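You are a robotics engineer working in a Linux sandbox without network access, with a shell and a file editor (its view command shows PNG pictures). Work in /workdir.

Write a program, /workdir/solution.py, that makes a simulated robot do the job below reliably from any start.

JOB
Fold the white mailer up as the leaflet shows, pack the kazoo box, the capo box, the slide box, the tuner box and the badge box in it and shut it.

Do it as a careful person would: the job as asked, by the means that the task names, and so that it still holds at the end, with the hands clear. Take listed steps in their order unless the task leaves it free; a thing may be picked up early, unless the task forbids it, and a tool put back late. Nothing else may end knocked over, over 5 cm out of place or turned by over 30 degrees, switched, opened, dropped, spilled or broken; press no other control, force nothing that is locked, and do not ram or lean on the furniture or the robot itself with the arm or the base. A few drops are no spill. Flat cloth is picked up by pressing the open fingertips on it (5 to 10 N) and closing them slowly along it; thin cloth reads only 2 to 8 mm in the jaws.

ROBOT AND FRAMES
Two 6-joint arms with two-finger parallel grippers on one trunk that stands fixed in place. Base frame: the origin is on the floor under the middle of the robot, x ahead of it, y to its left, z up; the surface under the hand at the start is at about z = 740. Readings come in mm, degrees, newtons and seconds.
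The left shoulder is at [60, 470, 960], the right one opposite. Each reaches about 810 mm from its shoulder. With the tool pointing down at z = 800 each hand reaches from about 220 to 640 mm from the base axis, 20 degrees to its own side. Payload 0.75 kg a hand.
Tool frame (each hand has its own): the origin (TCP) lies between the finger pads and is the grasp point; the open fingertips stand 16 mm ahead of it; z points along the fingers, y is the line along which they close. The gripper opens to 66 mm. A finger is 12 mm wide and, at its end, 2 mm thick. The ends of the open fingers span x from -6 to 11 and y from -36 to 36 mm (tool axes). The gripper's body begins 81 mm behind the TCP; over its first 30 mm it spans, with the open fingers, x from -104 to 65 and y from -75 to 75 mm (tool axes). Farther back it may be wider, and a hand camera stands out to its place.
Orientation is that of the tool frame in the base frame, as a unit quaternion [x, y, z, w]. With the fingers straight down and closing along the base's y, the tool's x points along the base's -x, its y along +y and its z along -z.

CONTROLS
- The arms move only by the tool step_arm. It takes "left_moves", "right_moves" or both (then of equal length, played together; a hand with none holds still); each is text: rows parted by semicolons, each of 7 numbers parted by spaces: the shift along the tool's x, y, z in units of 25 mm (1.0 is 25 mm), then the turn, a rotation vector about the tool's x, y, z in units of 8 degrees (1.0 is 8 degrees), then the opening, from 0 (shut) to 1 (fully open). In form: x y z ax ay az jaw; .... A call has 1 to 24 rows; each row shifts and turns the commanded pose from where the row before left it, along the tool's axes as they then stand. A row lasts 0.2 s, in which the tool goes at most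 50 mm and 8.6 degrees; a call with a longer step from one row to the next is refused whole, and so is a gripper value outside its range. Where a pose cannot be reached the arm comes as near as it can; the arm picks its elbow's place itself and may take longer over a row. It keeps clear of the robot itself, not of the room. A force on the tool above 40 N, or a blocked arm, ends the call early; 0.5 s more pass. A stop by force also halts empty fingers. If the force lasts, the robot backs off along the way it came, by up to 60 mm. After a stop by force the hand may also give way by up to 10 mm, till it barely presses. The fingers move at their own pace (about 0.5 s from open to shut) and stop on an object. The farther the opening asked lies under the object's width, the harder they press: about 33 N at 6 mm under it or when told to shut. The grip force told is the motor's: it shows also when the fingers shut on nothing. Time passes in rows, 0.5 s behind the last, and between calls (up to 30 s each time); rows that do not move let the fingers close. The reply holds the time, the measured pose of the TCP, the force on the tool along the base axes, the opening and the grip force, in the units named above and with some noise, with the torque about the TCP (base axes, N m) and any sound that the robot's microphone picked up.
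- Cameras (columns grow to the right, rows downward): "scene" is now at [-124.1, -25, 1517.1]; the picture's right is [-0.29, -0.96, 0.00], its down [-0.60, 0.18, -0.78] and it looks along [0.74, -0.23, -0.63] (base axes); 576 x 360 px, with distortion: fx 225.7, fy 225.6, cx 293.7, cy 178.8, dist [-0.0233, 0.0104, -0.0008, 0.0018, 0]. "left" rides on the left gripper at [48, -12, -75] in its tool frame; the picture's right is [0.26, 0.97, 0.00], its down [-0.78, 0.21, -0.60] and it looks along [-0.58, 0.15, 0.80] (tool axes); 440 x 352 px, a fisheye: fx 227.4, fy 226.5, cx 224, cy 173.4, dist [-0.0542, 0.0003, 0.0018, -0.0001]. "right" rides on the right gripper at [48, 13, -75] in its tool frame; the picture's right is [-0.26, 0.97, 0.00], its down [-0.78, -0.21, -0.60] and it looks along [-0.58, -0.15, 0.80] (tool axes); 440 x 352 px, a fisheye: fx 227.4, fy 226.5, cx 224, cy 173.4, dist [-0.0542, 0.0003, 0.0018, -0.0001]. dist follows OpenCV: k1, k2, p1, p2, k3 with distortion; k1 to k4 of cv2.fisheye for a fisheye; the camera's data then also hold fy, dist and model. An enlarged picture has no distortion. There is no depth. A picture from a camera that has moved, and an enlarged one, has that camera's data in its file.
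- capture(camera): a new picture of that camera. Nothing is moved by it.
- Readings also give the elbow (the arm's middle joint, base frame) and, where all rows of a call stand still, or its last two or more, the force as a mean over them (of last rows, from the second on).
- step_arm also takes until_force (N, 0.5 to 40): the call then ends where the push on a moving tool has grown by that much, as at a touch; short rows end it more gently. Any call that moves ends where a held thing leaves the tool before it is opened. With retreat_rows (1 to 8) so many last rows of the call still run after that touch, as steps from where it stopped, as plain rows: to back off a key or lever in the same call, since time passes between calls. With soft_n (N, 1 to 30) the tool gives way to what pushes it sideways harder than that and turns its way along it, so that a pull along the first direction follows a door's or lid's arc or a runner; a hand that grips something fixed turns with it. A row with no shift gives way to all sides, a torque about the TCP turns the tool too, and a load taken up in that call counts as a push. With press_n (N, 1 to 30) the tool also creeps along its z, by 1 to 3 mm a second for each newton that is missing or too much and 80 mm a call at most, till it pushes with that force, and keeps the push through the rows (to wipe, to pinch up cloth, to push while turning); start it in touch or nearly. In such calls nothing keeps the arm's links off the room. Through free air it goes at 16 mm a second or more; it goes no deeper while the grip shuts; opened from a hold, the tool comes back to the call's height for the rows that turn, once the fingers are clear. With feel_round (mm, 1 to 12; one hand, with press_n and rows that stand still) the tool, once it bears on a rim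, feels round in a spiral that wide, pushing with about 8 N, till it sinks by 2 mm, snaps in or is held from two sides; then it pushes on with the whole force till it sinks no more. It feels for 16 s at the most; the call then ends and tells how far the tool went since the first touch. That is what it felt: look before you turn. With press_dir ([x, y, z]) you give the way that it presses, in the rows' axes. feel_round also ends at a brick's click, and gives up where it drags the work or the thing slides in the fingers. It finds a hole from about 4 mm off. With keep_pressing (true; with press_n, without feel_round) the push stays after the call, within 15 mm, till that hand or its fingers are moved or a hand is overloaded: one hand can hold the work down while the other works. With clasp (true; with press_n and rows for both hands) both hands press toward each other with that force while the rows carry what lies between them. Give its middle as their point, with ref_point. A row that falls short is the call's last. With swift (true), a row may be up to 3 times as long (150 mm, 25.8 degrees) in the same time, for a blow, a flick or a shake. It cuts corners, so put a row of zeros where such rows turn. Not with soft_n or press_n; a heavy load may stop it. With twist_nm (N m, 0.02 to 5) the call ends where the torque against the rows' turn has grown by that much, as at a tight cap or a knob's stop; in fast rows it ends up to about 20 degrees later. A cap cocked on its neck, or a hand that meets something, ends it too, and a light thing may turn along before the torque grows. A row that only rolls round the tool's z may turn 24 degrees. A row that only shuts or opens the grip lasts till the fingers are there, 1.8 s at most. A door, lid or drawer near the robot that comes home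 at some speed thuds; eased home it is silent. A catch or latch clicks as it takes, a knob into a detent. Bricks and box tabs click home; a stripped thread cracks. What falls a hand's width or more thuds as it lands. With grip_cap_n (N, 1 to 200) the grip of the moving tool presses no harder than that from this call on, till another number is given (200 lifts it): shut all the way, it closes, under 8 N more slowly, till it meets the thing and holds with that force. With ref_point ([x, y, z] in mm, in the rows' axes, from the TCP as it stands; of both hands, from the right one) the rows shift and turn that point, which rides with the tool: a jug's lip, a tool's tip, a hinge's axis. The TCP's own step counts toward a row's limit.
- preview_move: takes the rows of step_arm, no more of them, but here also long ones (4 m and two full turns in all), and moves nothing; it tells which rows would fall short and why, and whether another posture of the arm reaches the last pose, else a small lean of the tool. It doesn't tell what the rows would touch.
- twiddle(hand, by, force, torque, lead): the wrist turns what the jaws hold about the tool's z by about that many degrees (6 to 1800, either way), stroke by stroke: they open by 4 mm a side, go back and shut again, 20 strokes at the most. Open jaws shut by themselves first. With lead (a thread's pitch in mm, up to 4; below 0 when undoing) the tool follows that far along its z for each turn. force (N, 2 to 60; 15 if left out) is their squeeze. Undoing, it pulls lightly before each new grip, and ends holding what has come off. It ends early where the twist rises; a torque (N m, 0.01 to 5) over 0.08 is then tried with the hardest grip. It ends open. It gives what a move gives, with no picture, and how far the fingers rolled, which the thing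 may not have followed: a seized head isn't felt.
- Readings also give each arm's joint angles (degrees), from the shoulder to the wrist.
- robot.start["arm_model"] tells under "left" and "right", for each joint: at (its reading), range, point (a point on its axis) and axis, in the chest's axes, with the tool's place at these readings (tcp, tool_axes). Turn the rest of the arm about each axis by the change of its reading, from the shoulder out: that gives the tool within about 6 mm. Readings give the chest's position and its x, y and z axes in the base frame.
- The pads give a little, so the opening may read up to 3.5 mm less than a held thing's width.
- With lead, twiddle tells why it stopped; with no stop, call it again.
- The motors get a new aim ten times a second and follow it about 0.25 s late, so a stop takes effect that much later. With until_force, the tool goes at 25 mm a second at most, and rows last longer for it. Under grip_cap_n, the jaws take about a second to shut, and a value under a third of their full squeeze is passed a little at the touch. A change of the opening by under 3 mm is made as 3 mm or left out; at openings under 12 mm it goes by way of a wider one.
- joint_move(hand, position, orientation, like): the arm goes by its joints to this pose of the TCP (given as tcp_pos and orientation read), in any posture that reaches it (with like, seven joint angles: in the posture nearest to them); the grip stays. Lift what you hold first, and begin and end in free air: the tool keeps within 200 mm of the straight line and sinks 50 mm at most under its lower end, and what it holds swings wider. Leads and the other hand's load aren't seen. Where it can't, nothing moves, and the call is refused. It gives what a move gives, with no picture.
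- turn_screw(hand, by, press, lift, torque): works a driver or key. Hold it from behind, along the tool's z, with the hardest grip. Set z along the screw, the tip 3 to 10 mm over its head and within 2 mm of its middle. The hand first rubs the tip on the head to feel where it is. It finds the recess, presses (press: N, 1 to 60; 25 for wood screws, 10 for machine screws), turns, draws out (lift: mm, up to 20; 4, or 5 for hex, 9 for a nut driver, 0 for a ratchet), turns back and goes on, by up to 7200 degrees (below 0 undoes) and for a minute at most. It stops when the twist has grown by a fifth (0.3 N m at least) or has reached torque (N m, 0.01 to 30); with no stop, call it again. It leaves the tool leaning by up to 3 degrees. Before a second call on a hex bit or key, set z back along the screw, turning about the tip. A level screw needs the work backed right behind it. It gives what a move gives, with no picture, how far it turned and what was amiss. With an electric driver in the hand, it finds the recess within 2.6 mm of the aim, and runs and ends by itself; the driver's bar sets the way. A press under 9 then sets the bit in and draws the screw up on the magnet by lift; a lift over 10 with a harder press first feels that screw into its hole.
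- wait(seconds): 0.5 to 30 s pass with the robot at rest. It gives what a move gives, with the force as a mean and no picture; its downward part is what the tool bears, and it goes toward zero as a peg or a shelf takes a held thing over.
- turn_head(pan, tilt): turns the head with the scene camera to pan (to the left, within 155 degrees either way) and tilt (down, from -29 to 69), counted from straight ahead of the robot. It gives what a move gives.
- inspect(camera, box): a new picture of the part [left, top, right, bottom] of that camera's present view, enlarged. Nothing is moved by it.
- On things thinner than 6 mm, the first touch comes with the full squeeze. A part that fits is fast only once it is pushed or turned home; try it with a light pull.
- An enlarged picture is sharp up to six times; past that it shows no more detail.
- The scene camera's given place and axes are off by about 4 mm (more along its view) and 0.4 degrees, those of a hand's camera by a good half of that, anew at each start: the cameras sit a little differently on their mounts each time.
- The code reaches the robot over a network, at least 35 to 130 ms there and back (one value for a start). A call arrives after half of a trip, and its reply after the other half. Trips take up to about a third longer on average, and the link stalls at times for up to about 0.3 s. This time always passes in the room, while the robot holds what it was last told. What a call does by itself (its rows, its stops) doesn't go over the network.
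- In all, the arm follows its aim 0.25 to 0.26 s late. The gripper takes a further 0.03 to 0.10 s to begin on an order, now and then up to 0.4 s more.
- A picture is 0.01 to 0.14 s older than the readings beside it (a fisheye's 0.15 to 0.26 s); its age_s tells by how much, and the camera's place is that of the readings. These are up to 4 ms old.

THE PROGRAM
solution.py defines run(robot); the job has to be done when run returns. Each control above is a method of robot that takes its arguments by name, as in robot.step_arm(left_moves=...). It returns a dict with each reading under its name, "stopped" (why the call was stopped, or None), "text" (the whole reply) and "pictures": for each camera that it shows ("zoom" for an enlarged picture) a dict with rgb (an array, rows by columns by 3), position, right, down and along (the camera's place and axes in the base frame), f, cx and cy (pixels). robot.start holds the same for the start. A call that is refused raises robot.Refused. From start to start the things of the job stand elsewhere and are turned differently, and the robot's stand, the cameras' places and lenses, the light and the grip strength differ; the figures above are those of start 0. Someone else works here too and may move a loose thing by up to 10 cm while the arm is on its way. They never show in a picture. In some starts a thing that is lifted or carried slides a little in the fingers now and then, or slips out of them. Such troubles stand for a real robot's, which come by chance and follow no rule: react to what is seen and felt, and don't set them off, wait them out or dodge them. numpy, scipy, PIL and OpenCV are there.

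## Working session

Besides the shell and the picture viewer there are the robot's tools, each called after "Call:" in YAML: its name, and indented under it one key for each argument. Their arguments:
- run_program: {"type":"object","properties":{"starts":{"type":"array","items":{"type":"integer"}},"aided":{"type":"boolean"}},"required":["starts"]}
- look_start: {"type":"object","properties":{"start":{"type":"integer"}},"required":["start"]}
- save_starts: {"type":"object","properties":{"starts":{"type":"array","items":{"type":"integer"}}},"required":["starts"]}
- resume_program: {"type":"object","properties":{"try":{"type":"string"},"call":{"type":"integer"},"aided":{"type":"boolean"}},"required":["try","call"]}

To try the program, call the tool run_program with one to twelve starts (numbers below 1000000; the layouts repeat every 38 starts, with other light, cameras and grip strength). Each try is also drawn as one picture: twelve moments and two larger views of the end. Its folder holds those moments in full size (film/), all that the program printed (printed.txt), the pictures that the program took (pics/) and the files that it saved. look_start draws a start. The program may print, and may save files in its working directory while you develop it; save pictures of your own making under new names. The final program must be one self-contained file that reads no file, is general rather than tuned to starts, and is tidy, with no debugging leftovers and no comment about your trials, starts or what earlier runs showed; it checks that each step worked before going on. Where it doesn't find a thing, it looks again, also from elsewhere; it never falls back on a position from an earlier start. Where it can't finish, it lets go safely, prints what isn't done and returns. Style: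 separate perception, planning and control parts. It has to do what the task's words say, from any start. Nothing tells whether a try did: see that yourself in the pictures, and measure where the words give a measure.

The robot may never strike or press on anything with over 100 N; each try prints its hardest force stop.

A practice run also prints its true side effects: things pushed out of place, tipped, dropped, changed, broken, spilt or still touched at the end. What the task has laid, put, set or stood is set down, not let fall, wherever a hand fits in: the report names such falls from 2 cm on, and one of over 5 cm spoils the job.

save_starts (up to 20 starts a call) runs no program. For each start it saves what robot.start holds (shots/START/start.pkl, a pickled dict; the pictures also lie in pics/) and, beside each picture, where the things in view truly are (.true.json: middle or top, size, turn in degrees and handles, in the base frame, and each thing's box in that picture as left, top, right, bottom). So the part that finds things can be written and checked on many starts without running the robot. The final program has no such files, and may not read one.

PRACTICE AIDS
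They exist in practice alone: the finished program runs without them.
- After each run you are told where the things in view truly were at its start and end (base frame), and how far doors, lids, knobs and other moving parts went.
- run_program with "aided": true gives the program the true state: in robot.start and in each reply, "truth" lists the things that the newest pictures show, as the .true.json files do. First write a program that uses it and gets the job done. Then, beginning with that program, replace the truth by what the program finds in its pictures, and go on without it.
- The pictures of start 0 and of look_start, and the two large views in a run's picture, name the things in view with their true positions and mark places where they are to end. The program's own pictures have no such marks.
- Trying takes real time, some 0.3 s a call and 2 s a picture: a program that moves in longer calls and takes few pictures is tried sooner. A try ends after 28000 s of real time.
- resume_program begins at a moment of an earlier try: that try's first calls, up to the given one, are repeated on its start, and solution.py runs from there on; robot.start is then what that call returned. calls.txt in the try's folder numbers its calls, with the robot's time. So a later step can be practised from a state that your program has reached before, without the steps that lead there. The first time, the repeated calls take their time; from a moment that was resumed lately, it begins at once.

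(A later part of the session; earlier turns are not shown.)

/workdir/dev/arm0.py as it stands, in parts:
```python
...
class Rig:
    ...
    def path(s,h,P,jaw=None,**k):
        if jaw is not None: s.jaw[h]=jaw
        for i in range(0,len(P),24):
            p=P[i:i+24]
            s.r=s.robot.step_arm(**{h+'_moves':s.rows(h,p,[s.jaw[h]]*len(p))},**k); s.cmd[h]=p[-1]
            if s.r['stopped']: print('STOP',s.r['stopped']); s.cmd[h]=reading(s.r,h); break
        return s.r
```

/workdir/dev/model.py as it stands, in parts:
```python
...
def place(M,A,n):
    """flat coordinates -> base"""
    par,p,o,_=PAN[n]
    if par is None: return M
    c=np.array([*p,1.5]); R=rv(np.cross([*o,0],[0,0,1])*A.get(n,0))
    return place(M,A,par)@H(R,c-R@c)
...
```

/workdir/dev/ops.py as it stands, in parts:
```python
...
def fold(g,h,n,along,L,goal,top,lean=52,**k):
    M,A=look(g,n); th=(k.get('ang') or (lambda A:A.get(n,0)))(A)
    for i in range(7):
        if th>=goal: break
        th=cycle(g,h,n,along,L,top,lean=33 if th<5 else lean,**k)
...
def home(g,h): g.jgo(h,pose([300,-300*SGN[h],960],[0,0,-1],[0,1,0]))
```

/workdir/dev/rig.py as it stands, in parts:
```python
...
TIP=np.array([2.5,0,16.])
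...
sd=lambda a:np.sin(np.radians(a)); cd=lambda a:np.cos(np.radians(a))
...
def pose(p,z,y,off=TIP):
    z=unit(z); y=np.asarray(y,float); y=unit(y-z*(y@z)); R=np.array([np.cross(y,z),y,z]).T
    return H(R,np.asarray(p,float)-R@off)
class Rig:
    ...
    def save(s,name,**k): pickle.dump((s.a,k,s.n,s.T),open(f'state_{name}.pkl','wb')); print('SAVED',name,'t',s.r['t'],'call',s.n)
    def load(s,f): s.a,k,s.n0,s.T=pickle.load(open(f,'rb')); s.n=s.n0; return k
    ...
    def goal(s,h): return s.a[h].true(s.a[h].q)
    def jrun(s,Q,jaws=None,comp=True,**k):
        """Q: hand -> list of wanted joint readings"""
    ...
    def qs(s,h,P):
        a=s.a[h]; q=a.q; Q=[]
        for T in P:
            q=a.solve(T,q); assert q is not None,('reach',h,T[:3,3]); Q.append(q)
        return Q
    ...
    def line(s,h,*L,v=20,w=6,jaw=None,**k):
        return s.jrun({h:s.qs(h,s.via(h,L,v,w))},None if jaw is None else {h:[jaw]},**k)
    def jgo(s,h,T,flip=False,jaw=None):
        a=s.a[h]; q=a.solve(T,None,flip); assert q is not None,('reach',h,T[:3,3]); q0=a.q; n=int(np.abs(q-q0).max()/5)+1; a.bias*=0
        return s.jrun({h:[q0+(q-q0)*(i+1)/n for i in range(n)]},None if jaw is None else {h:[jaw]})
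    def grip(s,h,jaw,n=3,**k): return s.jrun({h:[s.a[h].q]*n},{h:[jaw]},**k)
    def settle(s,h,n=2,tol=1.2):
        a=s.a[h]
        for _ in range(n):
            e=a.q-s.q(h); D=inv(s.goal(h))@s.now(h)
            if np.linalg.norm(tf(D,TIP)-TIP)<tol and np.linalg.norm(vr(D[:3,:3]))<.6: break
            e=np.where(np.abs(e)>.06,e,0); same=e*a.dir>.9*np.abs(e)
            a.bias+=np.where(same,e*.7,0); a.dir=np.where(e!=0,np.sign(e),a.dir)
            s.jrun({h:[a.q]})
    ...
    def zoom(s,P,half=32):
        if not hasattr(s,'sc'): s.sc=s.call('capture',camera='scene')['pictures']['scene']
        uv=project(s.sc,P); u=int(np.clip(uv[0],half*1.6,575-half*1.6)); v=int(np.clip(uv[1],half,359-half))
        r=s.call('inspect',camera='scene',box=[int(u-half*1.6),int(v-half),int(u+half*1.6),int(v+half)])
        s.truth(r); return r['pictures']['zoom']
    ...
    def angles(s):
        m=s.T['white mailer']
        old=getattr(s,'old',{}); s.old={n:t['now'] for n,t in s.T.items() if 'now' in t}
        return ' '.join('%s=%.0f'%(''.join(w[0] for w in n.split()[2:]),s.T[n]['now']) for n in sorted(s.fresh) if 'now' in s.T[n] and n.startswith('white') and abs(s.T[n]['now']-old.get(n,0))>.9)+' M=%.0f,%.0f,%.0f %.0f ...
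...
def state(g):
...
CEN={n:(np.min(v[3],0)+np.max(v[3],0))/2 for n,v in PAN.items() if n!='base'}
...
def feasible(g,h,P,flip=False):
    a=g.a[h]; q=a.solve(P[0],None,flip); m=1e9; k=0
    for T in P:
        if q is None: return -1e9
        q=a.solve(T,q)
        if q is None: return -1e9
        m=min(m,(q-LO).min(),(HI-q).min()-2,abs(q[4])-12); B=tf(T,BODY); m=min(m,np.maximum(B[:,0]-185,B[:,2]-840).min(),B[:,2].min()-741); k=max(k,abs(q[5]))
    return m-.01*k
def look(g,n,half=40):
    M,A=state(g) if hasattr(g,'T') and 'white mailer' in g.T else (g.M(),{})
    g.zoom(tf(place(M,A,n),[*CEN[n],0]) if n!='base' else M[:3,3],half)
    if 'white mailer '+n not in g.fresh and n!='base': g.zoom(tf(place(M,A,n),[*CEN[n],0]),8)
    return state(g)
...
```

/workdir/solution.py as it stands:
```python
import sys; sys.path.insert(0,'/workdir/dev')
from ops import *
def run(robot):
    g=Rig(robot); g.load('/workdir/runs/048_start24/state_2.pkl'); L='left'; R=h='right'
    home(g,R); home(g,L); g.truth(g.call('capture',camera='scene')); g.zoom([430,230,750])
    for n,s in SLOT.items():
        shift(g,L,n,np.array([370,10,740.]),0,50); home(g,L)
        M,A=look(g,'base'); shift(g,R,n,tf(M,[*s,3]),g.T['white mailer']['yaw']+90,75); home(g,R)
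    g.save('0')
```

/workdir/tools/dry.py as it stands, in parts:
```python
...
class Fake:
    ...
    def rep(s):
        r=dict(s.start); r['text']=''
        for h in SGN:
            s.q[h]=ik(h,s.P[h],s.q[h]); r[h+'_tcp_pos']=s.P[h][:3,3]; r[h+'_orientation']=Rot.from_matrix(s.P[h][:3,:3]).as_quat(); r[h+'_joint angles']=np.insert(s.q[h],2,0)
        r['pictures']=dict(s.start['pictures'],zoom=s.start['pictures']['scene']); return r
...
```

```bash
cd /workdir && ls runs/049_start24 runs/049_start24/pics | tail -30; cat tools/dry.py tools/mont.py; cat dev/fit0.py; ls shots/24 shots/24/pics; ls view | tail -20
```

```text
892_zoom.json
892_zoom.png
907_zoom.json
907_zoom.png
909_zoom.json
909_zoom.png
925_zoom.json
925_zoom.png
927_zoom.json
927_zoom.png
928_zoom.json
928_zoom.png
943_zoom.json
943_zoom.png
945_zoom.json
945_zoom.png
961_zoom.json
961_zoom.png
963_zoom.json
963_zoom.png
964_zoom.json
964_zoom.png
979_zoom.json
979_zoom.png
981_zoom.json
981_zoom.png
996_zoom.json
996_zoom.png
999_zoom.json
999_zoom.png
"""kinematic dry run: python3 tools/dry.py START [state.pkl]"""
import sys,pickle,json,runpy,os,io,contextlib; sys.path.insert(0,'/workdir/dev')
os.environ['DRY']='1'
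from rig import *
import rig
class Fake:
    Refused=RuntimeError
    def __init__(s,st,state=None):
        s.start=pickle.load(open(f'/workdir/shots/{st}/start.pkl','rb')); T={}
        for c in ('scene','right','left'):
            for t in json.load(open(f'/workdir/shots/{st}/pics/000_{c}.true.json'))['things']: T[t['name']]=t
        s.start['truth']=list(T.values()); s.P={h:reading(s.start,h) for h in SGN}; s.q={h:joints(s.start,h) for h in SGN}; s.n=0; s.rows=0
        if state:
            a,_,_,T=pickle.load(open(state,'rb')); s.start['truth']=[t for t in T.values() if 'now' not in t or t['name'].startswith('white')]
            for h in SGN: s.q[h]=a[h].qc; s.P[h]=fk(h,s.q[h])
            s.start=s.rep()
    def rep(s):
        r=dict(s.start); r['text']=''
        for h in SGN:
            s.q[h]=ik(h,s.P[h],s.q[h]); r[h+'_tcp_pos']=s.P[h][:3,3]; r[h+'_orientation']=Rot.from_matrix(s.P[h][:3,:3]).as_quat(); r[h+'_joint angles']=np.insert(s.q[h],2,0)
        r['pictures']=dict(s.start['pictures'],zoom=s.start['pictures']['scene']); return r
    def step_arm(s,**k):
        s.n+=1
        for h in SGN:
            for row in (k.get(h+'_moves') or '').split(';'):
                if row: v=np.array(row.split(),float); s.P[h]=s.P[h]@H(rv(v[3:6]*8),v[:3]*25); s.q[h]=ik(h,s.P[h],s.q[h]); s.rows+=1; s.start[h+'_opening']=v[6]*66
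        return s.rep()
    def joint_move(s,hand,position,orientation,like=None):
        s.P[hand]=H(Rot.from_quat(orientation).as_matrix(),position); return s.rep()
    def __getattr__(s,n): return lambda **k: s.rep()
f=Fake(sys.argv[1],sys.argv[2] if len(sys.argv)>2 else None)
src=open('/workdir/solution.py').read(); os.makedirs('/tmp/dry',exist_ok=True); os.chdir('/tmp/dry')
rig.Rig.settle=lambda *a,**k:None
buf=io.StringIO()
try:
    with contextlib.redirect_stdout(buf): runpy.run_path('/workdir/solution.py')['run'](f)
    print('dry ok',f.n,'calls',f.rows,'rows')
except BaseException:
    import traceback; print(buf.getvalue()[-300:]); print(''.join([l for l in traceback.format_exc().splitlines(True) if l.startswith('  File') or l[0]!=' '][-5:]))
import cv2,sys,numpy as np,os
def mont(fs,out,cols=4,w=None,flip=False,label=True):
    ims=[cv2.imread(f) if isinstance(f,str) else f for f in fs]
    if w: ims=[cv2.resize(i,(w,int(i.shape[0]*w/i.shape[1])),interpolation=cv2.INTER_AREA if w<i.shape[1] else cv2.INTER_CUBIC) for i in ims]
    if flip: ims=[i[::-1,::-1].copy() for i in ims]
    H=max(i.shape[0] for i in ims);W=max(i.shape[1] for i in ims)
    ims=[cv2.copyMakeBorder(i,0,H-i.shape[0],0,W-i.shape[1],0) for i in ims]
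    if label:
        for i,f in zip(ims,fs):
            if isinstance(f,str): cv2.putText(i,os.path.basename(f)[:-4],(4,14),0,0.5,(0,255,255),1)
    while len(ims)%cols: ims.append(ims[0]*0)
    cv2.imwrite(out,np.vstack([np.hstack(ims[i:i+cols]) for i in range(0,len(ims),cols)]))
if __name__=='__main__':
    mont(sys.argv[4:],sys.argv[1],int(sys.argv[2]),int(sys.argv[3]) or None)
from base import *
def outline_pts(step=6):
    P=[];N=[]
    for a,b in zip(OUT,np.roll(OUT,-1,0)):
        L=np.linalg.norm(b-a)
        if L<14: continue
        t=(b-a)/L
        for s in np.arange(4,L-3.9,step): P.append(a+t*s); N.append([t[1],-t[0]])
    return np.c_[P,np.full(len(P),3.)],np.c_[N,np.zeros(len(N))]
OP,ON=outline_pts()
def fit_flat(p,T,M,ranges=(30,20,12,8,5,3,3,3),dbg=None):
    """T camera pose guess, M mailer pose; returns camera pose"""
    im=p['rgb'].astype('f4'); g=im.min(2); mx=im.max(2)
    white=np.percentile(g,97)
    P0=tf(M,OP); N=ON@M[:3,:3].T; Tn=np.cross(N,[0,0,1])
    for R in ranges:
        P=P0
        uv=project(p,P,T); ut=project(p,P+Tn,T)-uv; un=project(p,P+N,T)-uv
        n=np.c_[ut[:,1],-ut[:,0]]; n/=np.linalg.norm(n,axis=1)[:,None]; n*=np.sign((n*un).sum(1))[:,None]
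        s=np.arange(-R-3,R+3.01,.5); S=uv[:,None]+n[:,None]*s[None,:,None]
        v=sample(g,S); vm=sample(mx,S)
        sc=(v[:,:-12]+v[:,2:-10]+v[:,4:-8]-v[:,8:-4]-v[:,10:-2]-v[:,12:])/3
        gr=v[:,5:-7]-v[:,7:-5]
        ok=(v[:,1:-11]>.6*white)&(vm[:,11:-1]>55)
        score=np.where(ok,np.minimum(sc,2.5*gr),0)*(1-.3*np.abs(s[6:-6])/R)
        k=score.argmax(1); i=np.arange(len(k))
        hi=v[i,k+1]; lo=v[i,k+11]; d=s[k+6]+((np.clip((v[i[:,None],k[:,None]+np.arange(2,11)]-lo[:,None])/(hi-lo+1e-6)[:,None],0,1)).sum(1)-4.5)*.5
        Xc=tf(inv(T),P)
        good=(score[i,k]>40)&(uv[:,0]>4)&(uv[:,0]<im.shape[1]-5)&(uv[:,1]>4)&(uv[:,1]<im.shape[0]-5)&(Xc[:,2]>.55*np.linalg.norm(Xc,axis=1))
        if good.sum()<20: return None
        tgt=(uv+n*d[:,None])[good]; n=n[good]; Pg=P[good]
        for it in range(4):
            f=lambda x:((project(p,Pg,T@H(rv(x[3:6]),x[:3]))-tgt)*n).sum(1)+x[6]
            e=f(np.zeros(7)); J=np.stack([(f(x*.01)-e)/.01 for x in np.eye(7)],1)
            if it==0: b=0
            e=e+b
            w=1/(1+(e/(R*.15))**2)
            A=J.T@(J*w[:,None])+np.diag([.02,.02,.02,.05,.05,.05,1 if R<6 else 1e4])*(R/3)**2
            x=-np.linalg.solve(A,J.T@(e*w)); T=T@H(rv(x[3:6]),x[:3]); b+=x[6]
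    cov=np.linalg.inv(A)*.3**2
    if dbg is not None:
        o=cv2.resize(p['rgb'][...,::-1],None,fx=2,fy=2,interpolation=cv2.INTER_CUBIC).copy()
        for q in project(p,Pg,T): cv2.circle(o,(int(q[0]*2+1),int(q[1]*2+1)),1,(0,0,255),-1)
        dbg.append(o)
    return T,int((np.abs(e)<.7).sum()),int(good.sum()),float(np.median(np.abs(e))),b,np.sqrt(np.diag(cov)),(Pg,tgt,n,e)
shots/24:
pics
start.pkl

shots/24/pics:
000_left.json
000_left.png
000_left.true.json
000_right.json
000_right.png
000_right.true.json
000_scene.json
000_scene.png
000_scene.true.json
a.png
all0.png
all20.png
b.png
cal22.pkl
cal24.pkl
fr.pkl
rect_raw.png
```

View /workdir/start0/pics/000_scene.png

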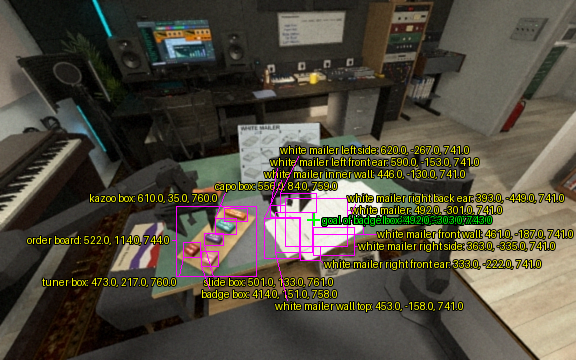

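```bash
cd /workdir && ls runs/049_start24 runs/049_start24/film; python3 tools/mont.py view/a.png 2 640 runs/049_start24/pics/996_zoom.png runs/049_start24/pics/981_zoom.png; cat shots/24/pics/000_scene.true.json | head -c 3000
```

```text
runs/049_start24:
calls.txt
film
film.png
pics
printed.txt
solution.py
state_0.pkl

runs/049_start24/film:
00_721s.png
01_760s.png
02_849s.png
03_898s.png
04_1000s.png
05_1055s.png
06_1169s.png
07_1211s.png
08_1277s.png
09_1345s.png
10_1492s.png
11_1505s.png
{"time_s": 0.0, "things": [{"name": "white mailer", "centre": [394.0, -132.0, 741.0], "size": [213.0, 183.0, 3.0], "yaw": -165.0, "tilt": 0, "foot_top_z": [740.0, 743.0], "box": [318, 217, 382, 272]}, {"name": "kazoo box", "centre": [549.0, 202.0, 760.0], "size": [100.0, 28.0, 22.0], "yaw": -100.0, "tilt": 0, "foot_top_z": [749.0, 771.0], "box": [256, 195, 280, 207]}, {"name": "white mailer inside", "top": [395.0, -134.0, 743.0], "size": [186.0, 146.0], "yaw": -165.0}, {"name": "capo box", "centre": [478.0, 219.0, 759.0], "size": [80.0, 40.0, 20.0], "yaw": -107.0, "tilt": 0, "foot_top_z": [749.0, 769.0], "box": [250, 205, 271, 221]}, {"name": "slide box", "centre": [407.0, 236.0, 761.0], "size": [66.0, 26.0, 24.0], "yaw": -98.0, "tilt": 0, "foot_top_z": [749.0, 773.0], "box": [243, 220, 261, 232]}, {"name": "tuner box", "centre": [342.0, 297.0, 760.0], "size": [46.0, 40.0, 22.0], "yaw": -106.0, "tilt": 0, "foot_top_z": [749.0, 771.0], "box": [223, 231, 241, 247]}, {"name": "badge box", "centre": [322.0, 211.0, 758.0], "size": [42.0, 42.0, 18.0], "yaw": -99.0, "tilt": 0, "foot_top_z": [749.0, 767.0], "box": [245, 239, 261, 253]}, {"name": "white mailer front wall", "centre": [364.0, -18.0, 741.0], "moves": "turns", "axis": [0.97, 0.25, 0.0], "pivot": [371.0, -44.0, 741.0], "now":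 -0.0, "shut_open": [90.0, 0.0], "box": [305, 222, 330, 274]}, {"name": "order board", "centre": [434.0, 230.0, 744.0], "size": [170.0, 300.0, 9.0], "yaw": -103.0, "tilt": 0, "foot_top_z": [740.0, 749.0], "box": [217, 193, 289, 263]}, {"name": "white mailer wall top", "centre": [357.0, 11.0, 741.0], "moves": "turns", "axis": [0.97, 0.25, 0.0], "pivot": [358.0, 8.0, 741.0], "now": -0.0, "shut_open": [90.0, 0.0], "box": [303, 224, 315, 273]}, {"name": "white mailer inner wall", "centre": [349.0, 39.0, 741.0], "handles": [[345.0, 57.0, 741.0]], "moves": "turns", "axis": [0.97, 0.25, 0.0], "pivot": [356.0, 14.0, 741.0], "now": -0.0, "shut_open": [90.0, 0.0], "box": [290, 224, 313, 274]}, {"name": "white mailer right front ear", "centre": [236.0, -52.0, 741.0], "handles": [[234.0, -29.0, 741.0]], "moves": "turns", "axis": [0.97, 0.25, 0.0], "pivot": [243.0, -81.0, 741.0], "now": -0.0, "shut_open": [90.0, 0.0], "box": [314, 273, 334, 287]}, {"name": "white mailer right side", "centre": [265.0, -166.0, 741.0], "moves": "turns", "axis": [-0.25, 0.97, 0.0], "pivot": [291.0, -159.0, 741.0], "now": 0.0, "shut_open": [90.0, 0.0], "box": [331, 265, 387, 287]}, {"name": "white mailer left front ear", "centre": [493.0, 15.0, 741.0], "handles": [[477.0, 34.0, 741.0]], "moves": "turns", "axis": [0.97, 0.25, 0.0], "pivot": [501.0, -13.0, 741.0], "now": -0.0, "shut_open": [90.0, 0.0], "box": [302, 212, 318, 223]}, {"name": "white mailer left side", "centre": [523.0, -99.0, 741.0], "moves": "turns", "axis": [0.25, -0.97, 0.0], "pivot": [497.0, -105.0, 741.0], "now": 0.0, "shut_open": [90.0, 0.0], "box": [315, 208, 360, 222]}, {"name": "white mailer back wall", "centre": [424.0, -247.0, 741.0]
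```

View /workdir/view/a.png

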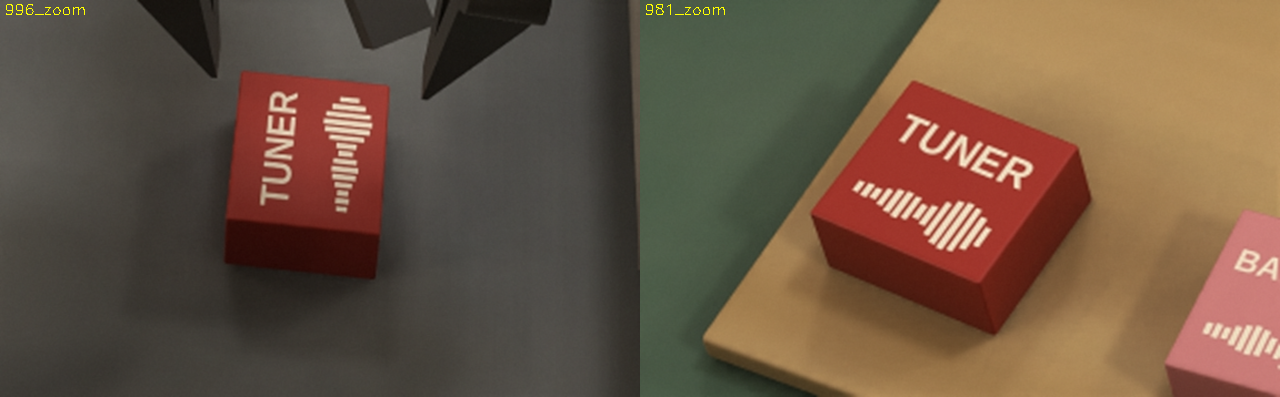

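```bash
cd /workdir && tail -3 runs/049_start24/calls.txt | cut -c1-200; wc -l runs/049_start24/calls.txt; ls runs/049_start24/pics | sort -n | tail -4; grep SAVED runs/049_start24/printed.txt
```

```text
967 1500.7 s step_arm
968 1500.8 s inspect
969 1505.3 s step_arm
969 runs/049_start24/calls.txt
1035_zoom.json
1035_zoom.png
1051_zoom.json
1051_zoom.png
SAVED 0 t 1505.3 call 969
```

View /workdir/runs/049_start24/film.png

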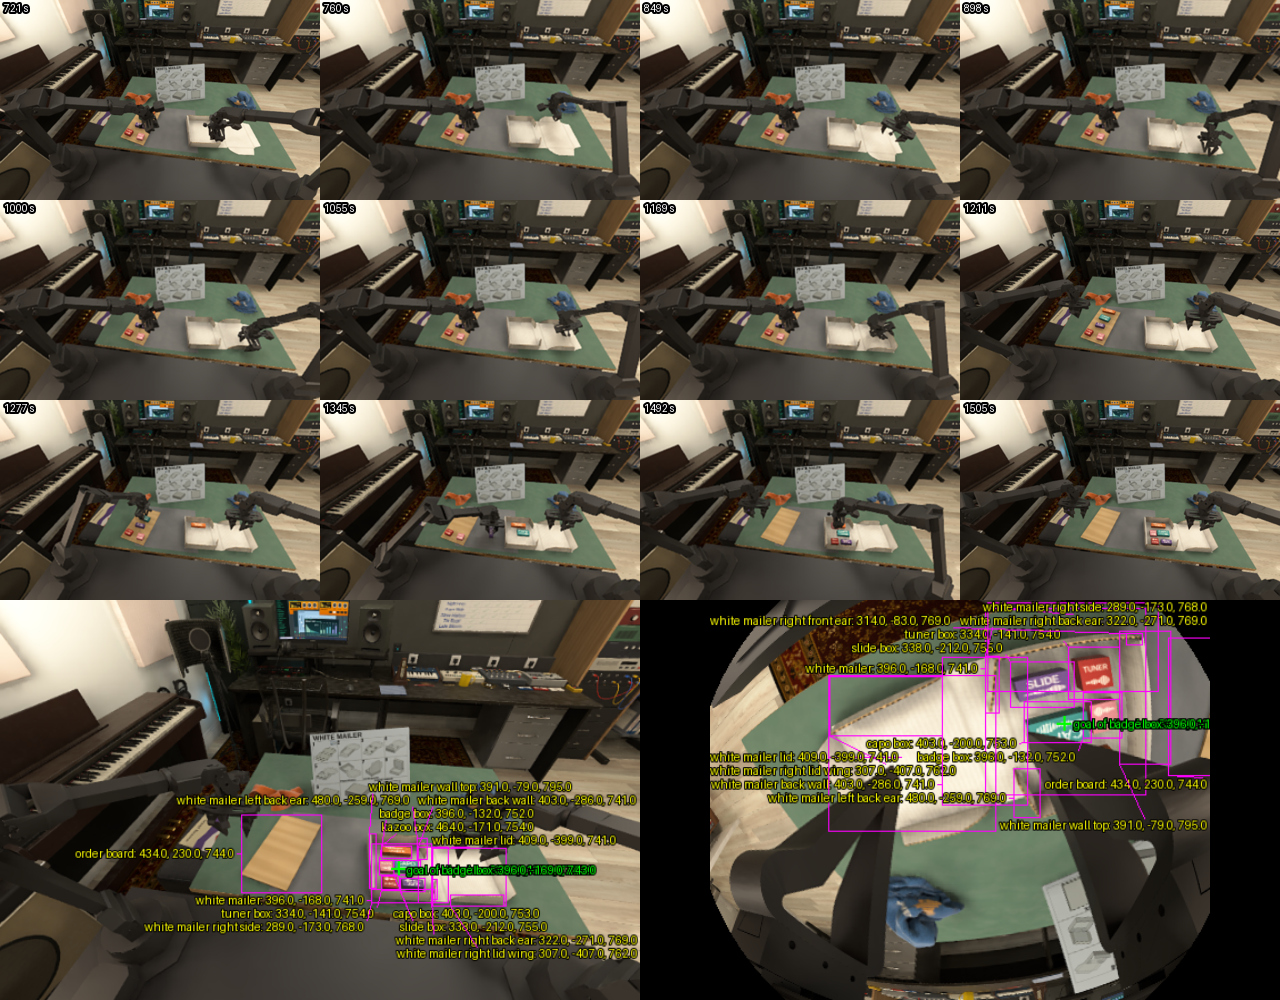

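```bash
cd /workdir && cat >> dev/ops.py <<'E'
def lidrep(g,h,t,*more):
    M,A=state(g); g.zoom(tf(M,[0,100,70]),45); miss=[n for n in ('back wall','lid','lid flap') if 'white mailer '+n not in g.fresh]; s=g.angles()
    for n in miss:
        if 'white mailer '+n not in g.fresh: M,A=state(g); g.zoom(tf(place(M,A,n),[*CEN[n],0]),8); s+=' | '+g.angles().split('M=')[0]
    print('  ',t,'jaw %.0f'%g.r[h+'_opening'],'F %.0f %.0f %.0f'%tuple(g.r[h+'_contact_force']),s,*more); return state(g)
def liftlid(g,h='right',steps=(20,45,70,90),t0=25,t1=-45,k=.12):
    M,A=look(g,'lid'); n='right lid wing'
    def W(o,b,dep=0):
        P=place(M,{'back wall':b,'lid':k*b,n:90},n); t=max(t0-b*(1+k),t1); c=tf(P,[126,255,1.5]); z=M[:3,:3]@[0,-sd(t),-cd(t)]
        return pose(c-z*dep,z,M[:3,0]*o,np.array([2.5,0,8]))
    o=max((1,-1),key=lambda o:feasible(g,h,[W(o,0,70)]+[W(o,b) for b in range(0,steps[-1]+1,10)])); print('o',o)
    g.jgo(h,W(o,0,70),jaw=.4); g.line(h,W(o,0),v=8); g.settle(h); g.grip(h,0,5,grip_cap_n=20); b0=0
    for b in steps:
        g.jrun({h:g.qs(h,[W(o,x) for x in np.arange(b0+2.5,b+.1,2.5)])}); b0=b; lidrep(g,h,b)
    return lambda b,dep=0:W(o,b,dep)
E
cat > solution.py <<'E'
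import sys; sys.path.insert(0,'/workdir/dev')
from ops import *
def run(robot):
    g=Rig(robot); g.load('/workdir/runs/049_start24/state_0.pkl'); L='left'; R=h='right'
    W=liftlid(g)
    g.jrun({h:g.qs(h,[W(x) for x in np.arange(87,44,-3)])}); lidrep(g,h,'back')
    g.grip(h,.4); g.line(h,W(45,70),v=10); lidrep(g,h,'off')
    g.save('0')
E
python3 tools/dry.py 24 runs/049_start24/state_0.pkl
```

```text
dry ok 11 calls 109 rows
```

Call:
resume_program:
  try: "runs/049_start24"
  call: 969
  aided: true

```text
start 24: the program ran to its end; ended at 1536 s after 21 calls; force stops 0; side effects: none; picture: runs/050_start24/film.png
truly, at the start (base frame, mm): white mailer middle [394.0, -132.0, 741.0], turned -165.0 degrees; kazoo box middle [549.0, 202.0, 760.0], turned -100.0 degrees; white mailer inside top [395.0, -134.0, 743.0], turned -165.0 degrees; capo box middle [478.0, 219.0, 759.0], turned -107.0 degrees; slide box middle [407.0, 236.0, 761.0], turned -98.0 degrees; tuner box middle [342.0, 297.0, 760.0], turned -106.0 degrees; badge box middle [322.0, 211.0, 758.0], turned -99.0 degrees; white mailer front wall middle [364.0, -18.0, 741.0], turned to -0.0 degrees (shut 90.0, open 0.0); order board middle [434.0, 230.0, 744.0], turned -103.0 degrees; white mailer wall top middle [357.0, 11.0, 741.0], turned to -0.0 degrees (shut 90.0, open 0.0); white mailer inner wall middle [349.0, 39.0, 741.0], turned to -0.0 degrees (shut 90.0, open 0.0); white mailer right front ear middle [236.0, -52.0, 741.0], turned to -0.0 degrees (shut 90.0, open 0.0); white mailer right side middle [265.0, -166.0, 741.0], turned to 0.0 degrees (shut 90.0, open 0.0); white mailer left front ear middle [493.0, 15.0, 741.0], turned to -0.0 degrees (shut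 90.0, open 0.0); white mailer left side middle [523.0, -99.0, 741.0], turned to 0.0 degrees (shut 90.0, open 0.0); white mailer back wall middle [424.0, -247.0, 741.0], turned to -0.0 degrees (shut 90.0, open 0.0)
truly, at the end (base frame, mm): white mailer middle [398.0, -154.0, 741.0], turned -178.0 degrees; kazoo box middle [466.0, -154.0, 754.0], turned 93.0 degrees; white mailer inside top [398.0, -156.0, 743.0], turned -178.0 degrees; capo box middle [405.0, -185.0, 753.0], turned -88.0 degrees; slide box middle [340.0, -198.0, 755.0], turned 92.0 degrees; tuner box middle [336.0, -126.0, 754.0], turned 91.0 degrees; badge box middle [398.0, -118.0, 752.0], turned -87.0 degrees; white mailer right lid wing middle [305.0, -385.0, 785.0], turned to 88.5 degrees (shut 90.0, open 0.0); white mailer right back ear middle [323.0, -257.0, 769.0], turned to 68.5 degrees (shut 90.0, open 0.0); white mailer lid middle [408.0, -382.0, 764.0], turned to 15.3 degrees (shut 90.0, open 0.0); white mailer back wall middle [403.0, -273.0, 741.0], turned to -0.0 degrees (shut 90.0, open 0.0); white mailer lid flap middle [412.0, -472.0, 808.0], turned to 57.8 degrees (shut 90.0, open 0.0); white mailer right side middle [291.0, -159.0, 768.0], turned to 88.5 degrees (shut 90.0, open 0.0); white mailer left back ear middle [481.0, -247.0, 769.0], turned to 74.7 degrees (shut 90.0, open 0.0); white mailer left lid wing middle [510.0, -376.0, 785.0], turned to 89.8 degrees (shut 90.0, open 0.0); order board middle [434.0, 230.0, 744.0], turned -103.0 degrees
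truly, parts that move: white mailer front wall turns from 90 (shut) to 0 (open) degrees: -0 at the start, -0 to 89.6 on the way, 89.6 at the end; white mailer wall top turns from 90 (shut) to 0 (open) degrees: -0 at the start, -0 to 79.6 on the way, 79.6 at the end; white mailer inner wall turns from 90 (shut) to 0 (open) degrees: -0 at the start, -0 to -0 on the way, -0 at the end; white mailer right front ear turns from 90 (shut) to 0 (open) degrees: -0 at the start, -0 to 89.9 on the way, 89.9 at the end; white mailer right side turns from 90 (shut) to 0 (open) degrees: 0 at the start, 0 to 88.7 on the way, 88.5 at the end; white mailer left front ear turns from 90 (shut) to 0 (open) degrees: -0 at the start, -0 to -0 on the way, -0 at the end; white mailer left side turns from 90 (shut) to 0 (open) degrees: 0 at the start, 0 to 88.7 on the way, 88.7 at the end; white mailer back wall turns from 90 (shut) to 0 (open) degrees: -0 at the start, -0 to 9.9 on the way, -0 at the end
o 1
   20 jaw 2 F -1 -2 -8 bw=9 lbe=75 llw=90 l=11 lf=58 rbe=68 rlw=90 rs=89 M=396,-167,745 -177 tilt 2
   45 jaw 2 F -5 -7 -1 l=34 M=398,-159,752 -178 tilt 7
   70 jaw 2 F -4 -9 -1 l=50 rlw=86 M=406,-128,757 179 tilt 10
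   90 jaw 2 F -5 -10 -1 l=51 rlw=82 M=417,-78,755 174 tilt 9
   back jaw 2 F 6 5 -3 bw=8 l=34 rlw=89 M=398,-153,753 -178 tilt 8
   off jaw 26 F -1 -1 -5 bw=-0 l=15 M=398,-154,741 -178
SAVED 0 t 1536.3 call 990
```

```bash
cd /workdir && head -c 3500 runs/048_start24/printed.txt; echo; grep -h -A1 "ear" runs/031_start24/printed.txt | head -12
```

```text
['white mailer', 'kazoo box', 'white mailer inside', 'capo box', 'slide box', 'tuner box', 'badge box', 'white mailer right side', 'white mailer wall top', 'white mailer inner wall', 'white mailer front wall', 'white mailer back wall', 'white mailer left side', 'white mailer right lid wing', 'white mailer lid', 'order board']
   level -2.5 [ 40.  25.  20.  16.  23.  20.  21.  19. -36.]
   [33. 55.] [ 9.2 -1.5  0.4] [-10.9  -1.2   8.9] 51.9 4.8 angle 45
cycle left lid wing a=14 (1, 16) 0 -> 19 moved [-2.  1.] call 524
   [51. 45.] [-2.3 -0.6  0.8] [-11.4   1.3  18.8] 39.7 8.2 angle 70
cycle left lid wing a=14 (1, 16) 19 -> 35 moved [-7.  4.] call 538
   [51. 34.] [ 7.7 -1.  -0.4] [-9.1  0.5 14.8] 21.2 0.1 angle 118
cycle left lid wing a=14 (1, 16) 35 -> 60 moved [-4.  1.] call 553
   [46.  8.] [34.8 -2.  -0.4] [-7.9 -0.9 17.9] 7.8 12.1 angle 168
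cycle left lid wing a=40 (1, 16) 60 -> 90 moved [-10.  -3.] call 566
SAVED 0 t 843.1 call 566
STOP stopped in row 3 (right hand): the force on the tool passed its limit at 40 N (the readings are from
   level -2.0 [ 35.  77.  94.  80.  94.  88.  78.  66.  66. -54.]
   [34. 55.] [11.5 -1.2  0.9] [-10.    6.3  21.4] 49.6 5.7 angle 44
cycle right lid wing a=14 (1, 0) 0 -> 18 moved [ 0. -3.] call 591
   [51. 45.] [11.6 -0.2  1.1] [-16.1   1.5  20.9] 41.5 5.9 angle 82
cycle right lid wing a=14 (1, 0) 18 -> 40 moved [-2.  0.] call 605
STOP stopped in row 3 (right hand): the force on the tool passed its limit at 40 N (the readings are from
   [51. 30.] [13.5 -0.   1.5] [ 0.2 -0.8 11.7] 40.3 0.0 angle 44
STOP stopped in row 3 (right hand): the force on the tool passed its limit at 46 N (the readings are from
cycle right lid wing a=14 (1, 0) 40 -> 40 moved [3. 1.] call 617
   [51. 30.] [5.4 0.1 1.5] [-10.9   0.1   8. ] 17.1 1.2 angle 114
cycle right lid wing a=14 (1, 0) 40 -> 58 moved [2. 2.] call 632
   [46.  9.] [19.2 -0.1  0.7] [-16.1  -0.9  22.8] 9.9 0.0 angle 139
cycle right lid wing a=39 (1, 0) 58 -> 77 moved [8. 3.] call 646
   [10. 26.] [53.5 -1.   0.8] [ 6.9  0.8 13. ] 24.6 0.0 angle 169
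cycle right lid wing a=53 (1, 0) 77 -> 91 moved [-1.  0.] call 659
SAVED 1 t 1002.4 call 659
   level -2.0 [ 40.  36.  48.  41.  32.  35.  26.   3. -16. -62.]
   [34. 56.] [13.5 -0.3  0.3] [-0.6  3.8 16.3] 43.5 0.0 angle 2
cycle lid flap a=14 (1, 0) 1 -> 2 moved [-1. -2.] call 682
   level -2.5 [ 54.  55.  50.  46.  38.  42.  17.  29. -54.]
   [33. 56.] [13.6 -0.6  0.4] [ 1.7  5.3 17.8] 42.9 0.0 angle 5
cycle lid flap a=14 (1, 0) 2 -> 5 moved [ 0. -2.] call 703
   level -2.5 [ 55.  38.  45.  40.  23.  21.  22.  26. -20.]
   [33. 56.] [11.9 -0.6  0.5] [-1.3  5.3 15.1] 44.4 0.1 angle 5
cycle lid flap a=14 (1, 0) 5 -> 5 moved [ 0. -2.] call 725
   level -2.5 [ 36.  44.  41.  37.  32.  16.  24.  18. -27.]
   [33. 56.] [9.7 0.1 0.4] [-1.4  7.5 18.9] 43.8 0.0 angle 6
cycle lid flap a=14 (1, 0) 5 -> 6 moved [0. 1.] call 747
   [51. 51.] [ 1.  -1.8  1. ] [-6.6  6.4 16.8] 41.5 7.4 angle 55
cycle lid flap a=14 (1, 0) 6 -> 26 moved [-2.  8.] call 761
   [51. 42.] [2.9 1.  1. ] [-8.1  6.8 16.7] 36.2 5.1 angle 80
cycle lid flap a=14 (1, 0) 26 -> 39 moved [-1.  7.] call 774
   [51. 32.] [5.7 2.  0.8] [-7.4  7.1 13.1] 20.0 0.1 angle 112
cycle lid flap a=14 (1, 0) 39 -> 58 moved [0. 4.] call 789
SAVED 2 t 1205.1 call 789

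   left front ear jaw 23.2 0.0 F [-2.3, -0.4, -5.7] lfe=76 ls=80 rfe=-1 rs=73 M=[392.0, -325.0, 742.0] -161.0 tilt 0
   158 jaw 2.0 17.1 F [-10.3, -3.3, 0.9] lbe=151 ls=83 lfe=76 rs=73 rbe=-1 M=[394.0, -318.0, 742.0] -165.0 tilt 0
   left back ear jaw 23.2 0.0 F [-1.8, -0.4, -5.4] lbe=75 ls=80 lfe=76 rbe=-1 rs=73 M=[397.0, -316.0, 742.0] -166.0 tilt 0
   158 jaw 2.3 17.4 F [5.5, 6.0, -2.0] rfe=152 rs=84 fw=1 rbe=-1 lfe=76 ls=80 M=[384.0, -326.0, 742.0] -168.0 tilt 0
   right front ear jaw 23.2 0.1 F [0.0, -1.6, -6.2] rfe=78 rs=74 fw=1 lfe=76 ls=80 rbe=-1 M=[385.0, -328.0, 741.0] -169.0 tilt 0
   158 jaw 2.3 16.6 F [6.9, 1.3, -2.3] rbe=143 rs=86 rfe=78 lbe=75 ls=80 M=[353.0, -315.0, 742.0] -156.0 tilt 0
   right back ear jaw 23.2 0.0 F [-1.3, -0.1, -6.7] rbe=68 rs=74 lbe=75 rfe=78 ls=80 M=[353.0, -314.0, 741.0] -156.0 tilt 0
SAVED 1 t 481.8 call 297
```

```bash
cd /workdir && cat >> dev/ops.py <<'E'
def pin(g,h,x,y,z,tilt=35,N=12):
    M,A=look(g,'base'); a=g.a[h]
    W=lambda dz,dy=0:M@pose([x,y+dy,z+dz],[0,sd(tilt),-cd(tilt)],[1,0,0])
    g.jgo(h,W(90,-20),jaw=0.); g.line(h,W(10),v=12); g.settle(h); g.line(h,W(-1),v=4); a.F=np.array([0,0,-N*1.]); a.Fp=TIP; g.grip(h,0,2)
    return W
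def lidpt(M,b,l,s,off=0): return tf(place(M,{'back wall':b,'lid':l},'lid'),[0,144.6+s,-off])
def pusher(M,b,l,s,tau,off=0,x=0):
    return pose(lidpt(M,b,l,s,off)+M[:3,0]*x,M[:3,:3]@[0,-sd(tau),-cd(tau)],M[:3,0],TIP+[-5,0,0])
E
cat > solution.py <<'E'
import sys; sys.path.insert(0,'/workdir/dev')
from ops import *
def run(robot):
    g=Rig(robot); g.load('/workdir/runs/049_start24/state_0.pkl'); L='left'; R=h='right'
    fold(g,R,'lid flap',0,46,84,172,N=20); g.save('0')
    home(g,R); WL=pin(g,L,-4,30,23); lidrep(g,L,'pin')
    W=liftlid(g,steps=(20,45,70,85),k=.2)
    g.jrun({h:g.qs(h,[W(x) for x in np.arange(82,40,-3)])}); lidrep(g,h,'back')
    g.grip(h,.4); g.line(h,W(42,70),v=10); lidrep(g,h,'off')
    g.save('1')
    M,A=state(g); print(pose([0,0,0],M[:3,:3]@[0,-sd(60),-cd(60)],M[:3,0])[:3,0],g.goal(L)[:3,0])
E
python3 tools/dry.py 24 runs/049_start24/state_0.pkl; python3 -c "
import sys; sys.path.insert(0,'dev')
from ops import *
print(pose([0,0,0],[0,-sd(60),-cd(60)],[1,0,0])[:3,0],pose([0,0,0],[0,sd(35),-cd(35)],[1,0,0])[:3,0])"
```

```text
d [0. 0.] call 983
   [12. 21.] [47.   5.4  0. ] [ 0.4 -0.2 -0.2] 19.95576 0.0 angle 72
cycle lid flap a=48 (1, 0) 72 -> 80 moved [0. 0.] call 995
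   [10. 27.] [53.1  5.5 -0. ] [ 0.4 -0.2 -0.2] 26.31024 0.0 angle 80
cycle lid flap a=55 (1, 0) 80 -> 85 moved [0. 0.] call 1007
SAVED 0 t 0.0 call 1007

  File "/workdir/tools/dry.py", line 36, in <module>
  File "/workdir/solution.py", line 6, in run
  File "/workdir/dev/ops.py", line 219, in pin
  File "/workdir/dev/rig.py", line 100, in jgo
AssertionError: ('reach', 'left', array([ 399.9, -166.6,  864.7]))

[ 0.   0.5 -0.9] [-0.   0.8  0.6]
```

```bash
cd /workdir && cat >> dev/ops.py <<'E'
def pusher(M,b,l,s,tau,off=0,x=0):
    return pose(lidpt(M,b,l,s,off)+M[:3,0]*x,M[:3,:3]@[0,-sd(tau),-cd(tau)],-M[:3,0],TIP+[5,0,0])
def clampW(M,y,tilt): return lambda dep,dy=0:M@pose([106.5,y+dy,53.5-dep],[0,sd(tilt),-cd(tilt)],[1,0,0])
def clamp(g,h,y=-45,tilt=42,N=12):
    M,A=look(g,'base'); a=g.a[h]; W=clampW(M,y,tilt)
    g.jgo(h,W(-70,-30),jaw=.45); g.line(h,W(-12,-10),v=12); g.settle(h); g.line(h,W(20),v=6); g.grip(h,0,5,grip_cap_n=200); a.F=np.array([0,0,-N*1.]); a.Fp=TIP; g.grip(h,0,2)
    return W
def unclamp(g,h,W):
    g.a[h].F=np.zeros(3); g.grip(h,.3); g.line(h,W(-25,-35),W(-40,-120),v=12)
def liftlid(g,h='right',steps=(20,45,70,90),t0=20,t1=-10,k=.12):
    M,A=look(g,'lid'); n='right lid wing'
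    def W(o,b,dep=0):
        P=place(M,{'back wall':b,'lid':k*b,n:90},n); t=t0+(t1-t0)*b/90; c=tf(P,[126,255,1.5]); z=M[:3,:3]@[0,-sd(t),-cd(t)]
        return pose(c-z*dep,z,M[:3,0]*o,np.array([2.5,0,8]))
    o=max((1,-1),key=lambda o:feasible(g,h,[W(o,0,70)]+[W(o,b) for b in range(0,steps[-1]+1,10)])); print('o',o)
    g.jgo(h,W(o,0,70),jaw=.4); g.line(h,W(o,0),v=8); g.settle(h); g.grip(h,0,5,grip_cap_n=12); b0=0
    for b in steps:
        g.jrun({h:g.qs(h,[W(o,x) for x in np.arange(b0+2.5,b+.1,2.5)])}); b0=b; lidrep(g,h,b)
    return lambda b,dep=0:W(o,b,dep)
E
cat > solution.py <<'E'
import sys; sys.path.insert(0,'/workdir/dev')
from ops import *
def run(robot):
    g=Rig(robot); g.load('/workdir/runs/049_start24/state_0.pkl'); L='left'; R=h='right'
    fold(g,R,'lid flap',0,46,84,172,N=20); g.save('0')
    home(g,R); WL=clamp(g,L); lidrep(g,L,'pin')
    W=liftlid(g,steps=(20,45,70,85),k=.2)
    g.jrun({h:g.qs(h,[W(x) for x in np.arange(82,40,-3)])}); lidrep(g,h,'back')
    g.grip(h,.4); g.line(h,W(42,90),v=10); lidrep(g,h,'off')
    g.save('1')
E
python3 tools/dry.py 24 runs/049_start24/state_0.pkl
```

```text
dry ok 44 calls 415 rows
```

Call:
resume_program:
  try: "runs/049_start24"
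  call: 969
  aided: true

```text
start 24: the program ran to its end; ended at 1578 s after 49 calls; force stops 0; side effects: fanbox right side is still touched; fanbox roll is still touched; picture: runs/051_start24/film.png
truly, at the start (base frame, mm): white mailer middle [394.0, -132.0, 741.0], turned -165.0 degrees; kazoo box middle [549.0, 202.0, 760.0], turned -100.0 degrees; white mailer inside top [395.0, -134.0, 743.0], turned -165.0 degrees; capo box middle [478.0, 219.0, 759.0], turned -107.0 degrees; slide box middle [407.0, 236.0, 761.0], turned -98.0 degrees; tuner box middle [342.0, 297.0, 760.0], turned -106.0 degrees; badge box middle [322.0, 211.0, 758.0], turned -99.0 degrees; white mailer front wall middle [364.0, -18.0, 741.0], turned to -0.0 degrees (shut 90.0, open 0.0); order board middle [434.0, 230.0, 744.0], turned -103.0 degrees; white mailer wall top middle [357.0, 11.0, 741.0], turned to -0.0 degrees (shut 90.0, open 0.0); white mailer inner wall middle [349.0, 39.0, 741.0], turned to -0.0 degrees (shut 90.0, open 0.0); white mailer right front ear middle [236.0, -52.0, 741.0], turned to -0.0 degrees (shut 90.0, open 0.0); white mailer right side middle [265.0, -166.0, 741.0], turned to 0.0 degrees (shut 90.0, open 0.0); white mailer left front ear middle [493.0, 15.0, 741.0], turned to -0.0 degrees (shut 90.0, open 0.0); white mailer left side middle [523.0, -99.0, 741.0], turned to 0.0 degrees (shut 90.0, open 0.0); white mailer back wall middle [424.0, -247.0, 741.0], turned to -0.0 degrees (shut 90.0, open 0.0)
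truly, at the end (base frame, mm): white mailer middle [396.0, -160.0, 744.0], turned -177.0 degrees; kazoo box middle [463.0, -162.0, 756.0], turned 92.0 degrees; white mailer inside top [396.0, -161.0, 745.0], turned -177.0 degrees; capo box middle [403.0, -192.0, 756.0], turned -88.0 degrees; slide box middle [337.0, -204.0, 758.0], turned 92.0 degrees; tuner box middle [333.0, -133.0, 755.0], turned 92.0 degrees; badge box middle [395.0, -125.0, 753.0], turned -87.0 degrees; white mailer right side middle [289.0, -164.0, 770.0], turned to 88.7 degrees (shut 90.0, open 0.0); white mailer wall top middle [392.0, -70.0, 795.0], turned to 79.9 degrees (shut 90.0, open 0.0); white mailer inner wall middle [392.0, -74.0, 770.0], turned to 99.2 degrees (shut 90.0, open 0.0); white mailer front wall middle [392.0, -67.0, 768.0], turned to 89.5 degrees (shut 90.0, open 0.0); white mailer right back ear middle [322.0, -260.0, 773.0], turned to 71.2 degrees (shut 90.0, open 0.0); white mailer right lid wing middle [305.0, -375.0, 809.0], turned to 90.3 degrees (shut 90.0, open 0.0); white mailer lid flap middle [411.0, -462.0, 854.0], turned to 31.2 degrees (shut 90.0, open 0.0); white mailer back wall middle [402.0, -278.0, 745.0], turned to -3.0 degrees (shut 90.0, open 0.0); white mailer lid middle [407.0, -378.0, 789.0], turned to 32.9 degrees (shut 90.0, open 0.0)
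truly, parts that move: white mailer front wall turns from 90 (shut) to 0 (open) degrees: -0 at the start, -0 to 89.6 on the way, 89.5 at the end; white mailer wall top turns from 90 (shut) to 0 (open) degrees: -0 at the start, -0 to 79.9 on the way, 79.9 at the end; white mailer inner wall turns from 90 (shut) to 0 (open) degrees: -0 at the start, -0 to 99.5 on the way, 99.2 at the end; white mailer right front ear turns from 90 (shut) to 0 (open) degrees: -0 at the start, -0 to 89.6 on the way, 89.6 at the end; white mailer right side turns from 90 (shut) to 0 (open) degrees: 0 at the start, 0 to 89.5 on the way, 88.7 at the end; white mailer left front ear turns from 90 (shut) to 0 (open) degrees: -0 at the start, -0 to -0 on the way, -0 at the end; white mailer left side turns from 90 (shut) to 0 (open) degrees: 0 at the start, 0 to 88.7 on the way, 88.7 at the end; white mailer back wall turns from 90 (shut) to 0 (open) degrees: -0 at the start, -3 to 12.6 on the way, -3 at the end
STOP stopped in row 14 (right hand): the held thing left the tool; the commanded pose is now the measured
   [46. 11.] [30.2  0.2  1.1] [-0.9 -0.4  6.1] 12.8 0.0 angle 151
cycle lid flap a=39 (1, 0) 58 -> 85 moved [-1.  9.] call 985
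SAVED 0 t 1532.8 call 985
   pin jaw 2 F 2 -1 12 fw=90 iw=100 lbe=75 ls=89 rbe=68 rlw=91 rs=89 wt=80 M=396,-159,741 -177 |   |  
o 1
   20 jaw 2 F 0 2 -13 bw=10 l=13 rlw=89 rs=88 M=395,-160,743 -177 tilt 1
   45 jaw 2 F -3 -3 -12 l=43 lf=77 M=396,-162,749 -177 tilt 5
   70 jaw 3 F -7 -16 -8 l=72 lf=22 rbe=70 M=399,-164,757 -176 tilt 10
   85 jaw 3 F -8 -20 -7 l=89 lf=1 rlw=92 M=400,-164,759 -176 tilt 11
   back jaw 3 F 6 4 -1 bw=4 l=50 lf=31 rlw=90 M=397,-160,747 -177 tilt 3
   off jaw 26 F -1 1 -7 bw=-3 l=33 M=396,-160,744 -177 tilt 1
SAVED 1 t 1578.1 call 1018
```

```bash
cd /workdir && cat >> dev/ops.py <<'E'
def flatten(g,h,n,top=184,r=40,lean=15):
    M,A=look(g,n); s=-1 if 'left' in n else 1; e0=A[n]; side=n.split()[0]+' side'
    def W(o,e,up=0):
        c=tf(place(M,{side:89,n:e},n),[s*156.8,88.2+r,-8]); return pose(c+[0,0,up],M[:3,:3]@[0,-sd(lean),-cd(lean)],M[:3,0]*o,TIP-[0,0,18])
    o=max((1,-1),key=lambda o:feasible(g,h,[W(o,e,0) for e in np.arange(e0-15,top,10)])+(20 if o==-1 else 0))
    g.jgo(h,W(o,e0-16,70),jaw=0.); g.line(h,W(o,e0-16),v=10); g.settle(h)
    g.jrun({h:g.qs(h,[W(o,e) for e in np.linspace(e0-10,top,16)])}); rep(g,h,'flat',n)
    g.jrun({h:g.qs(h,[W(o,e) for e in np.linspace(top,85,9)]+[W(o,85,z) for z in(10,25,45,70)])}); rep(g,h,'rest',n)
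E
cat > solution.py <<'E'
import sys; sys.path.insert(0,'/workdir/dev')
from ops import *
def run(robot):
    g=Rig(robot); g.load('/workdir/runs/051_start24/state_0.pkl'); L='left'; R=h='right'
    home(g,R); g.zoom([660,-10,830],36); WL=clamp(g,L,y=-35); lidrep(g,L,'pin')
    flatten(g,R,'left back ear'); flatten(g,R,'right back ear'); g.save('0')
    W=liftlid(g,steps=(20,45,70,85),k=.2)
    g.jrun({h:g.qs(h,[W(x) for x in np.arange(82,40,-3)])}); lidrep(g,h,'back')
    g.grip(h,.4); g.line(h,W(42,90),v=10); lidrep(g,h,'off')
    g.save('1')
E
python3 tools/dry.py 24 runs/051_start24/state_0.pkl
```

```text
dry ok 25 calls 258 rows
```

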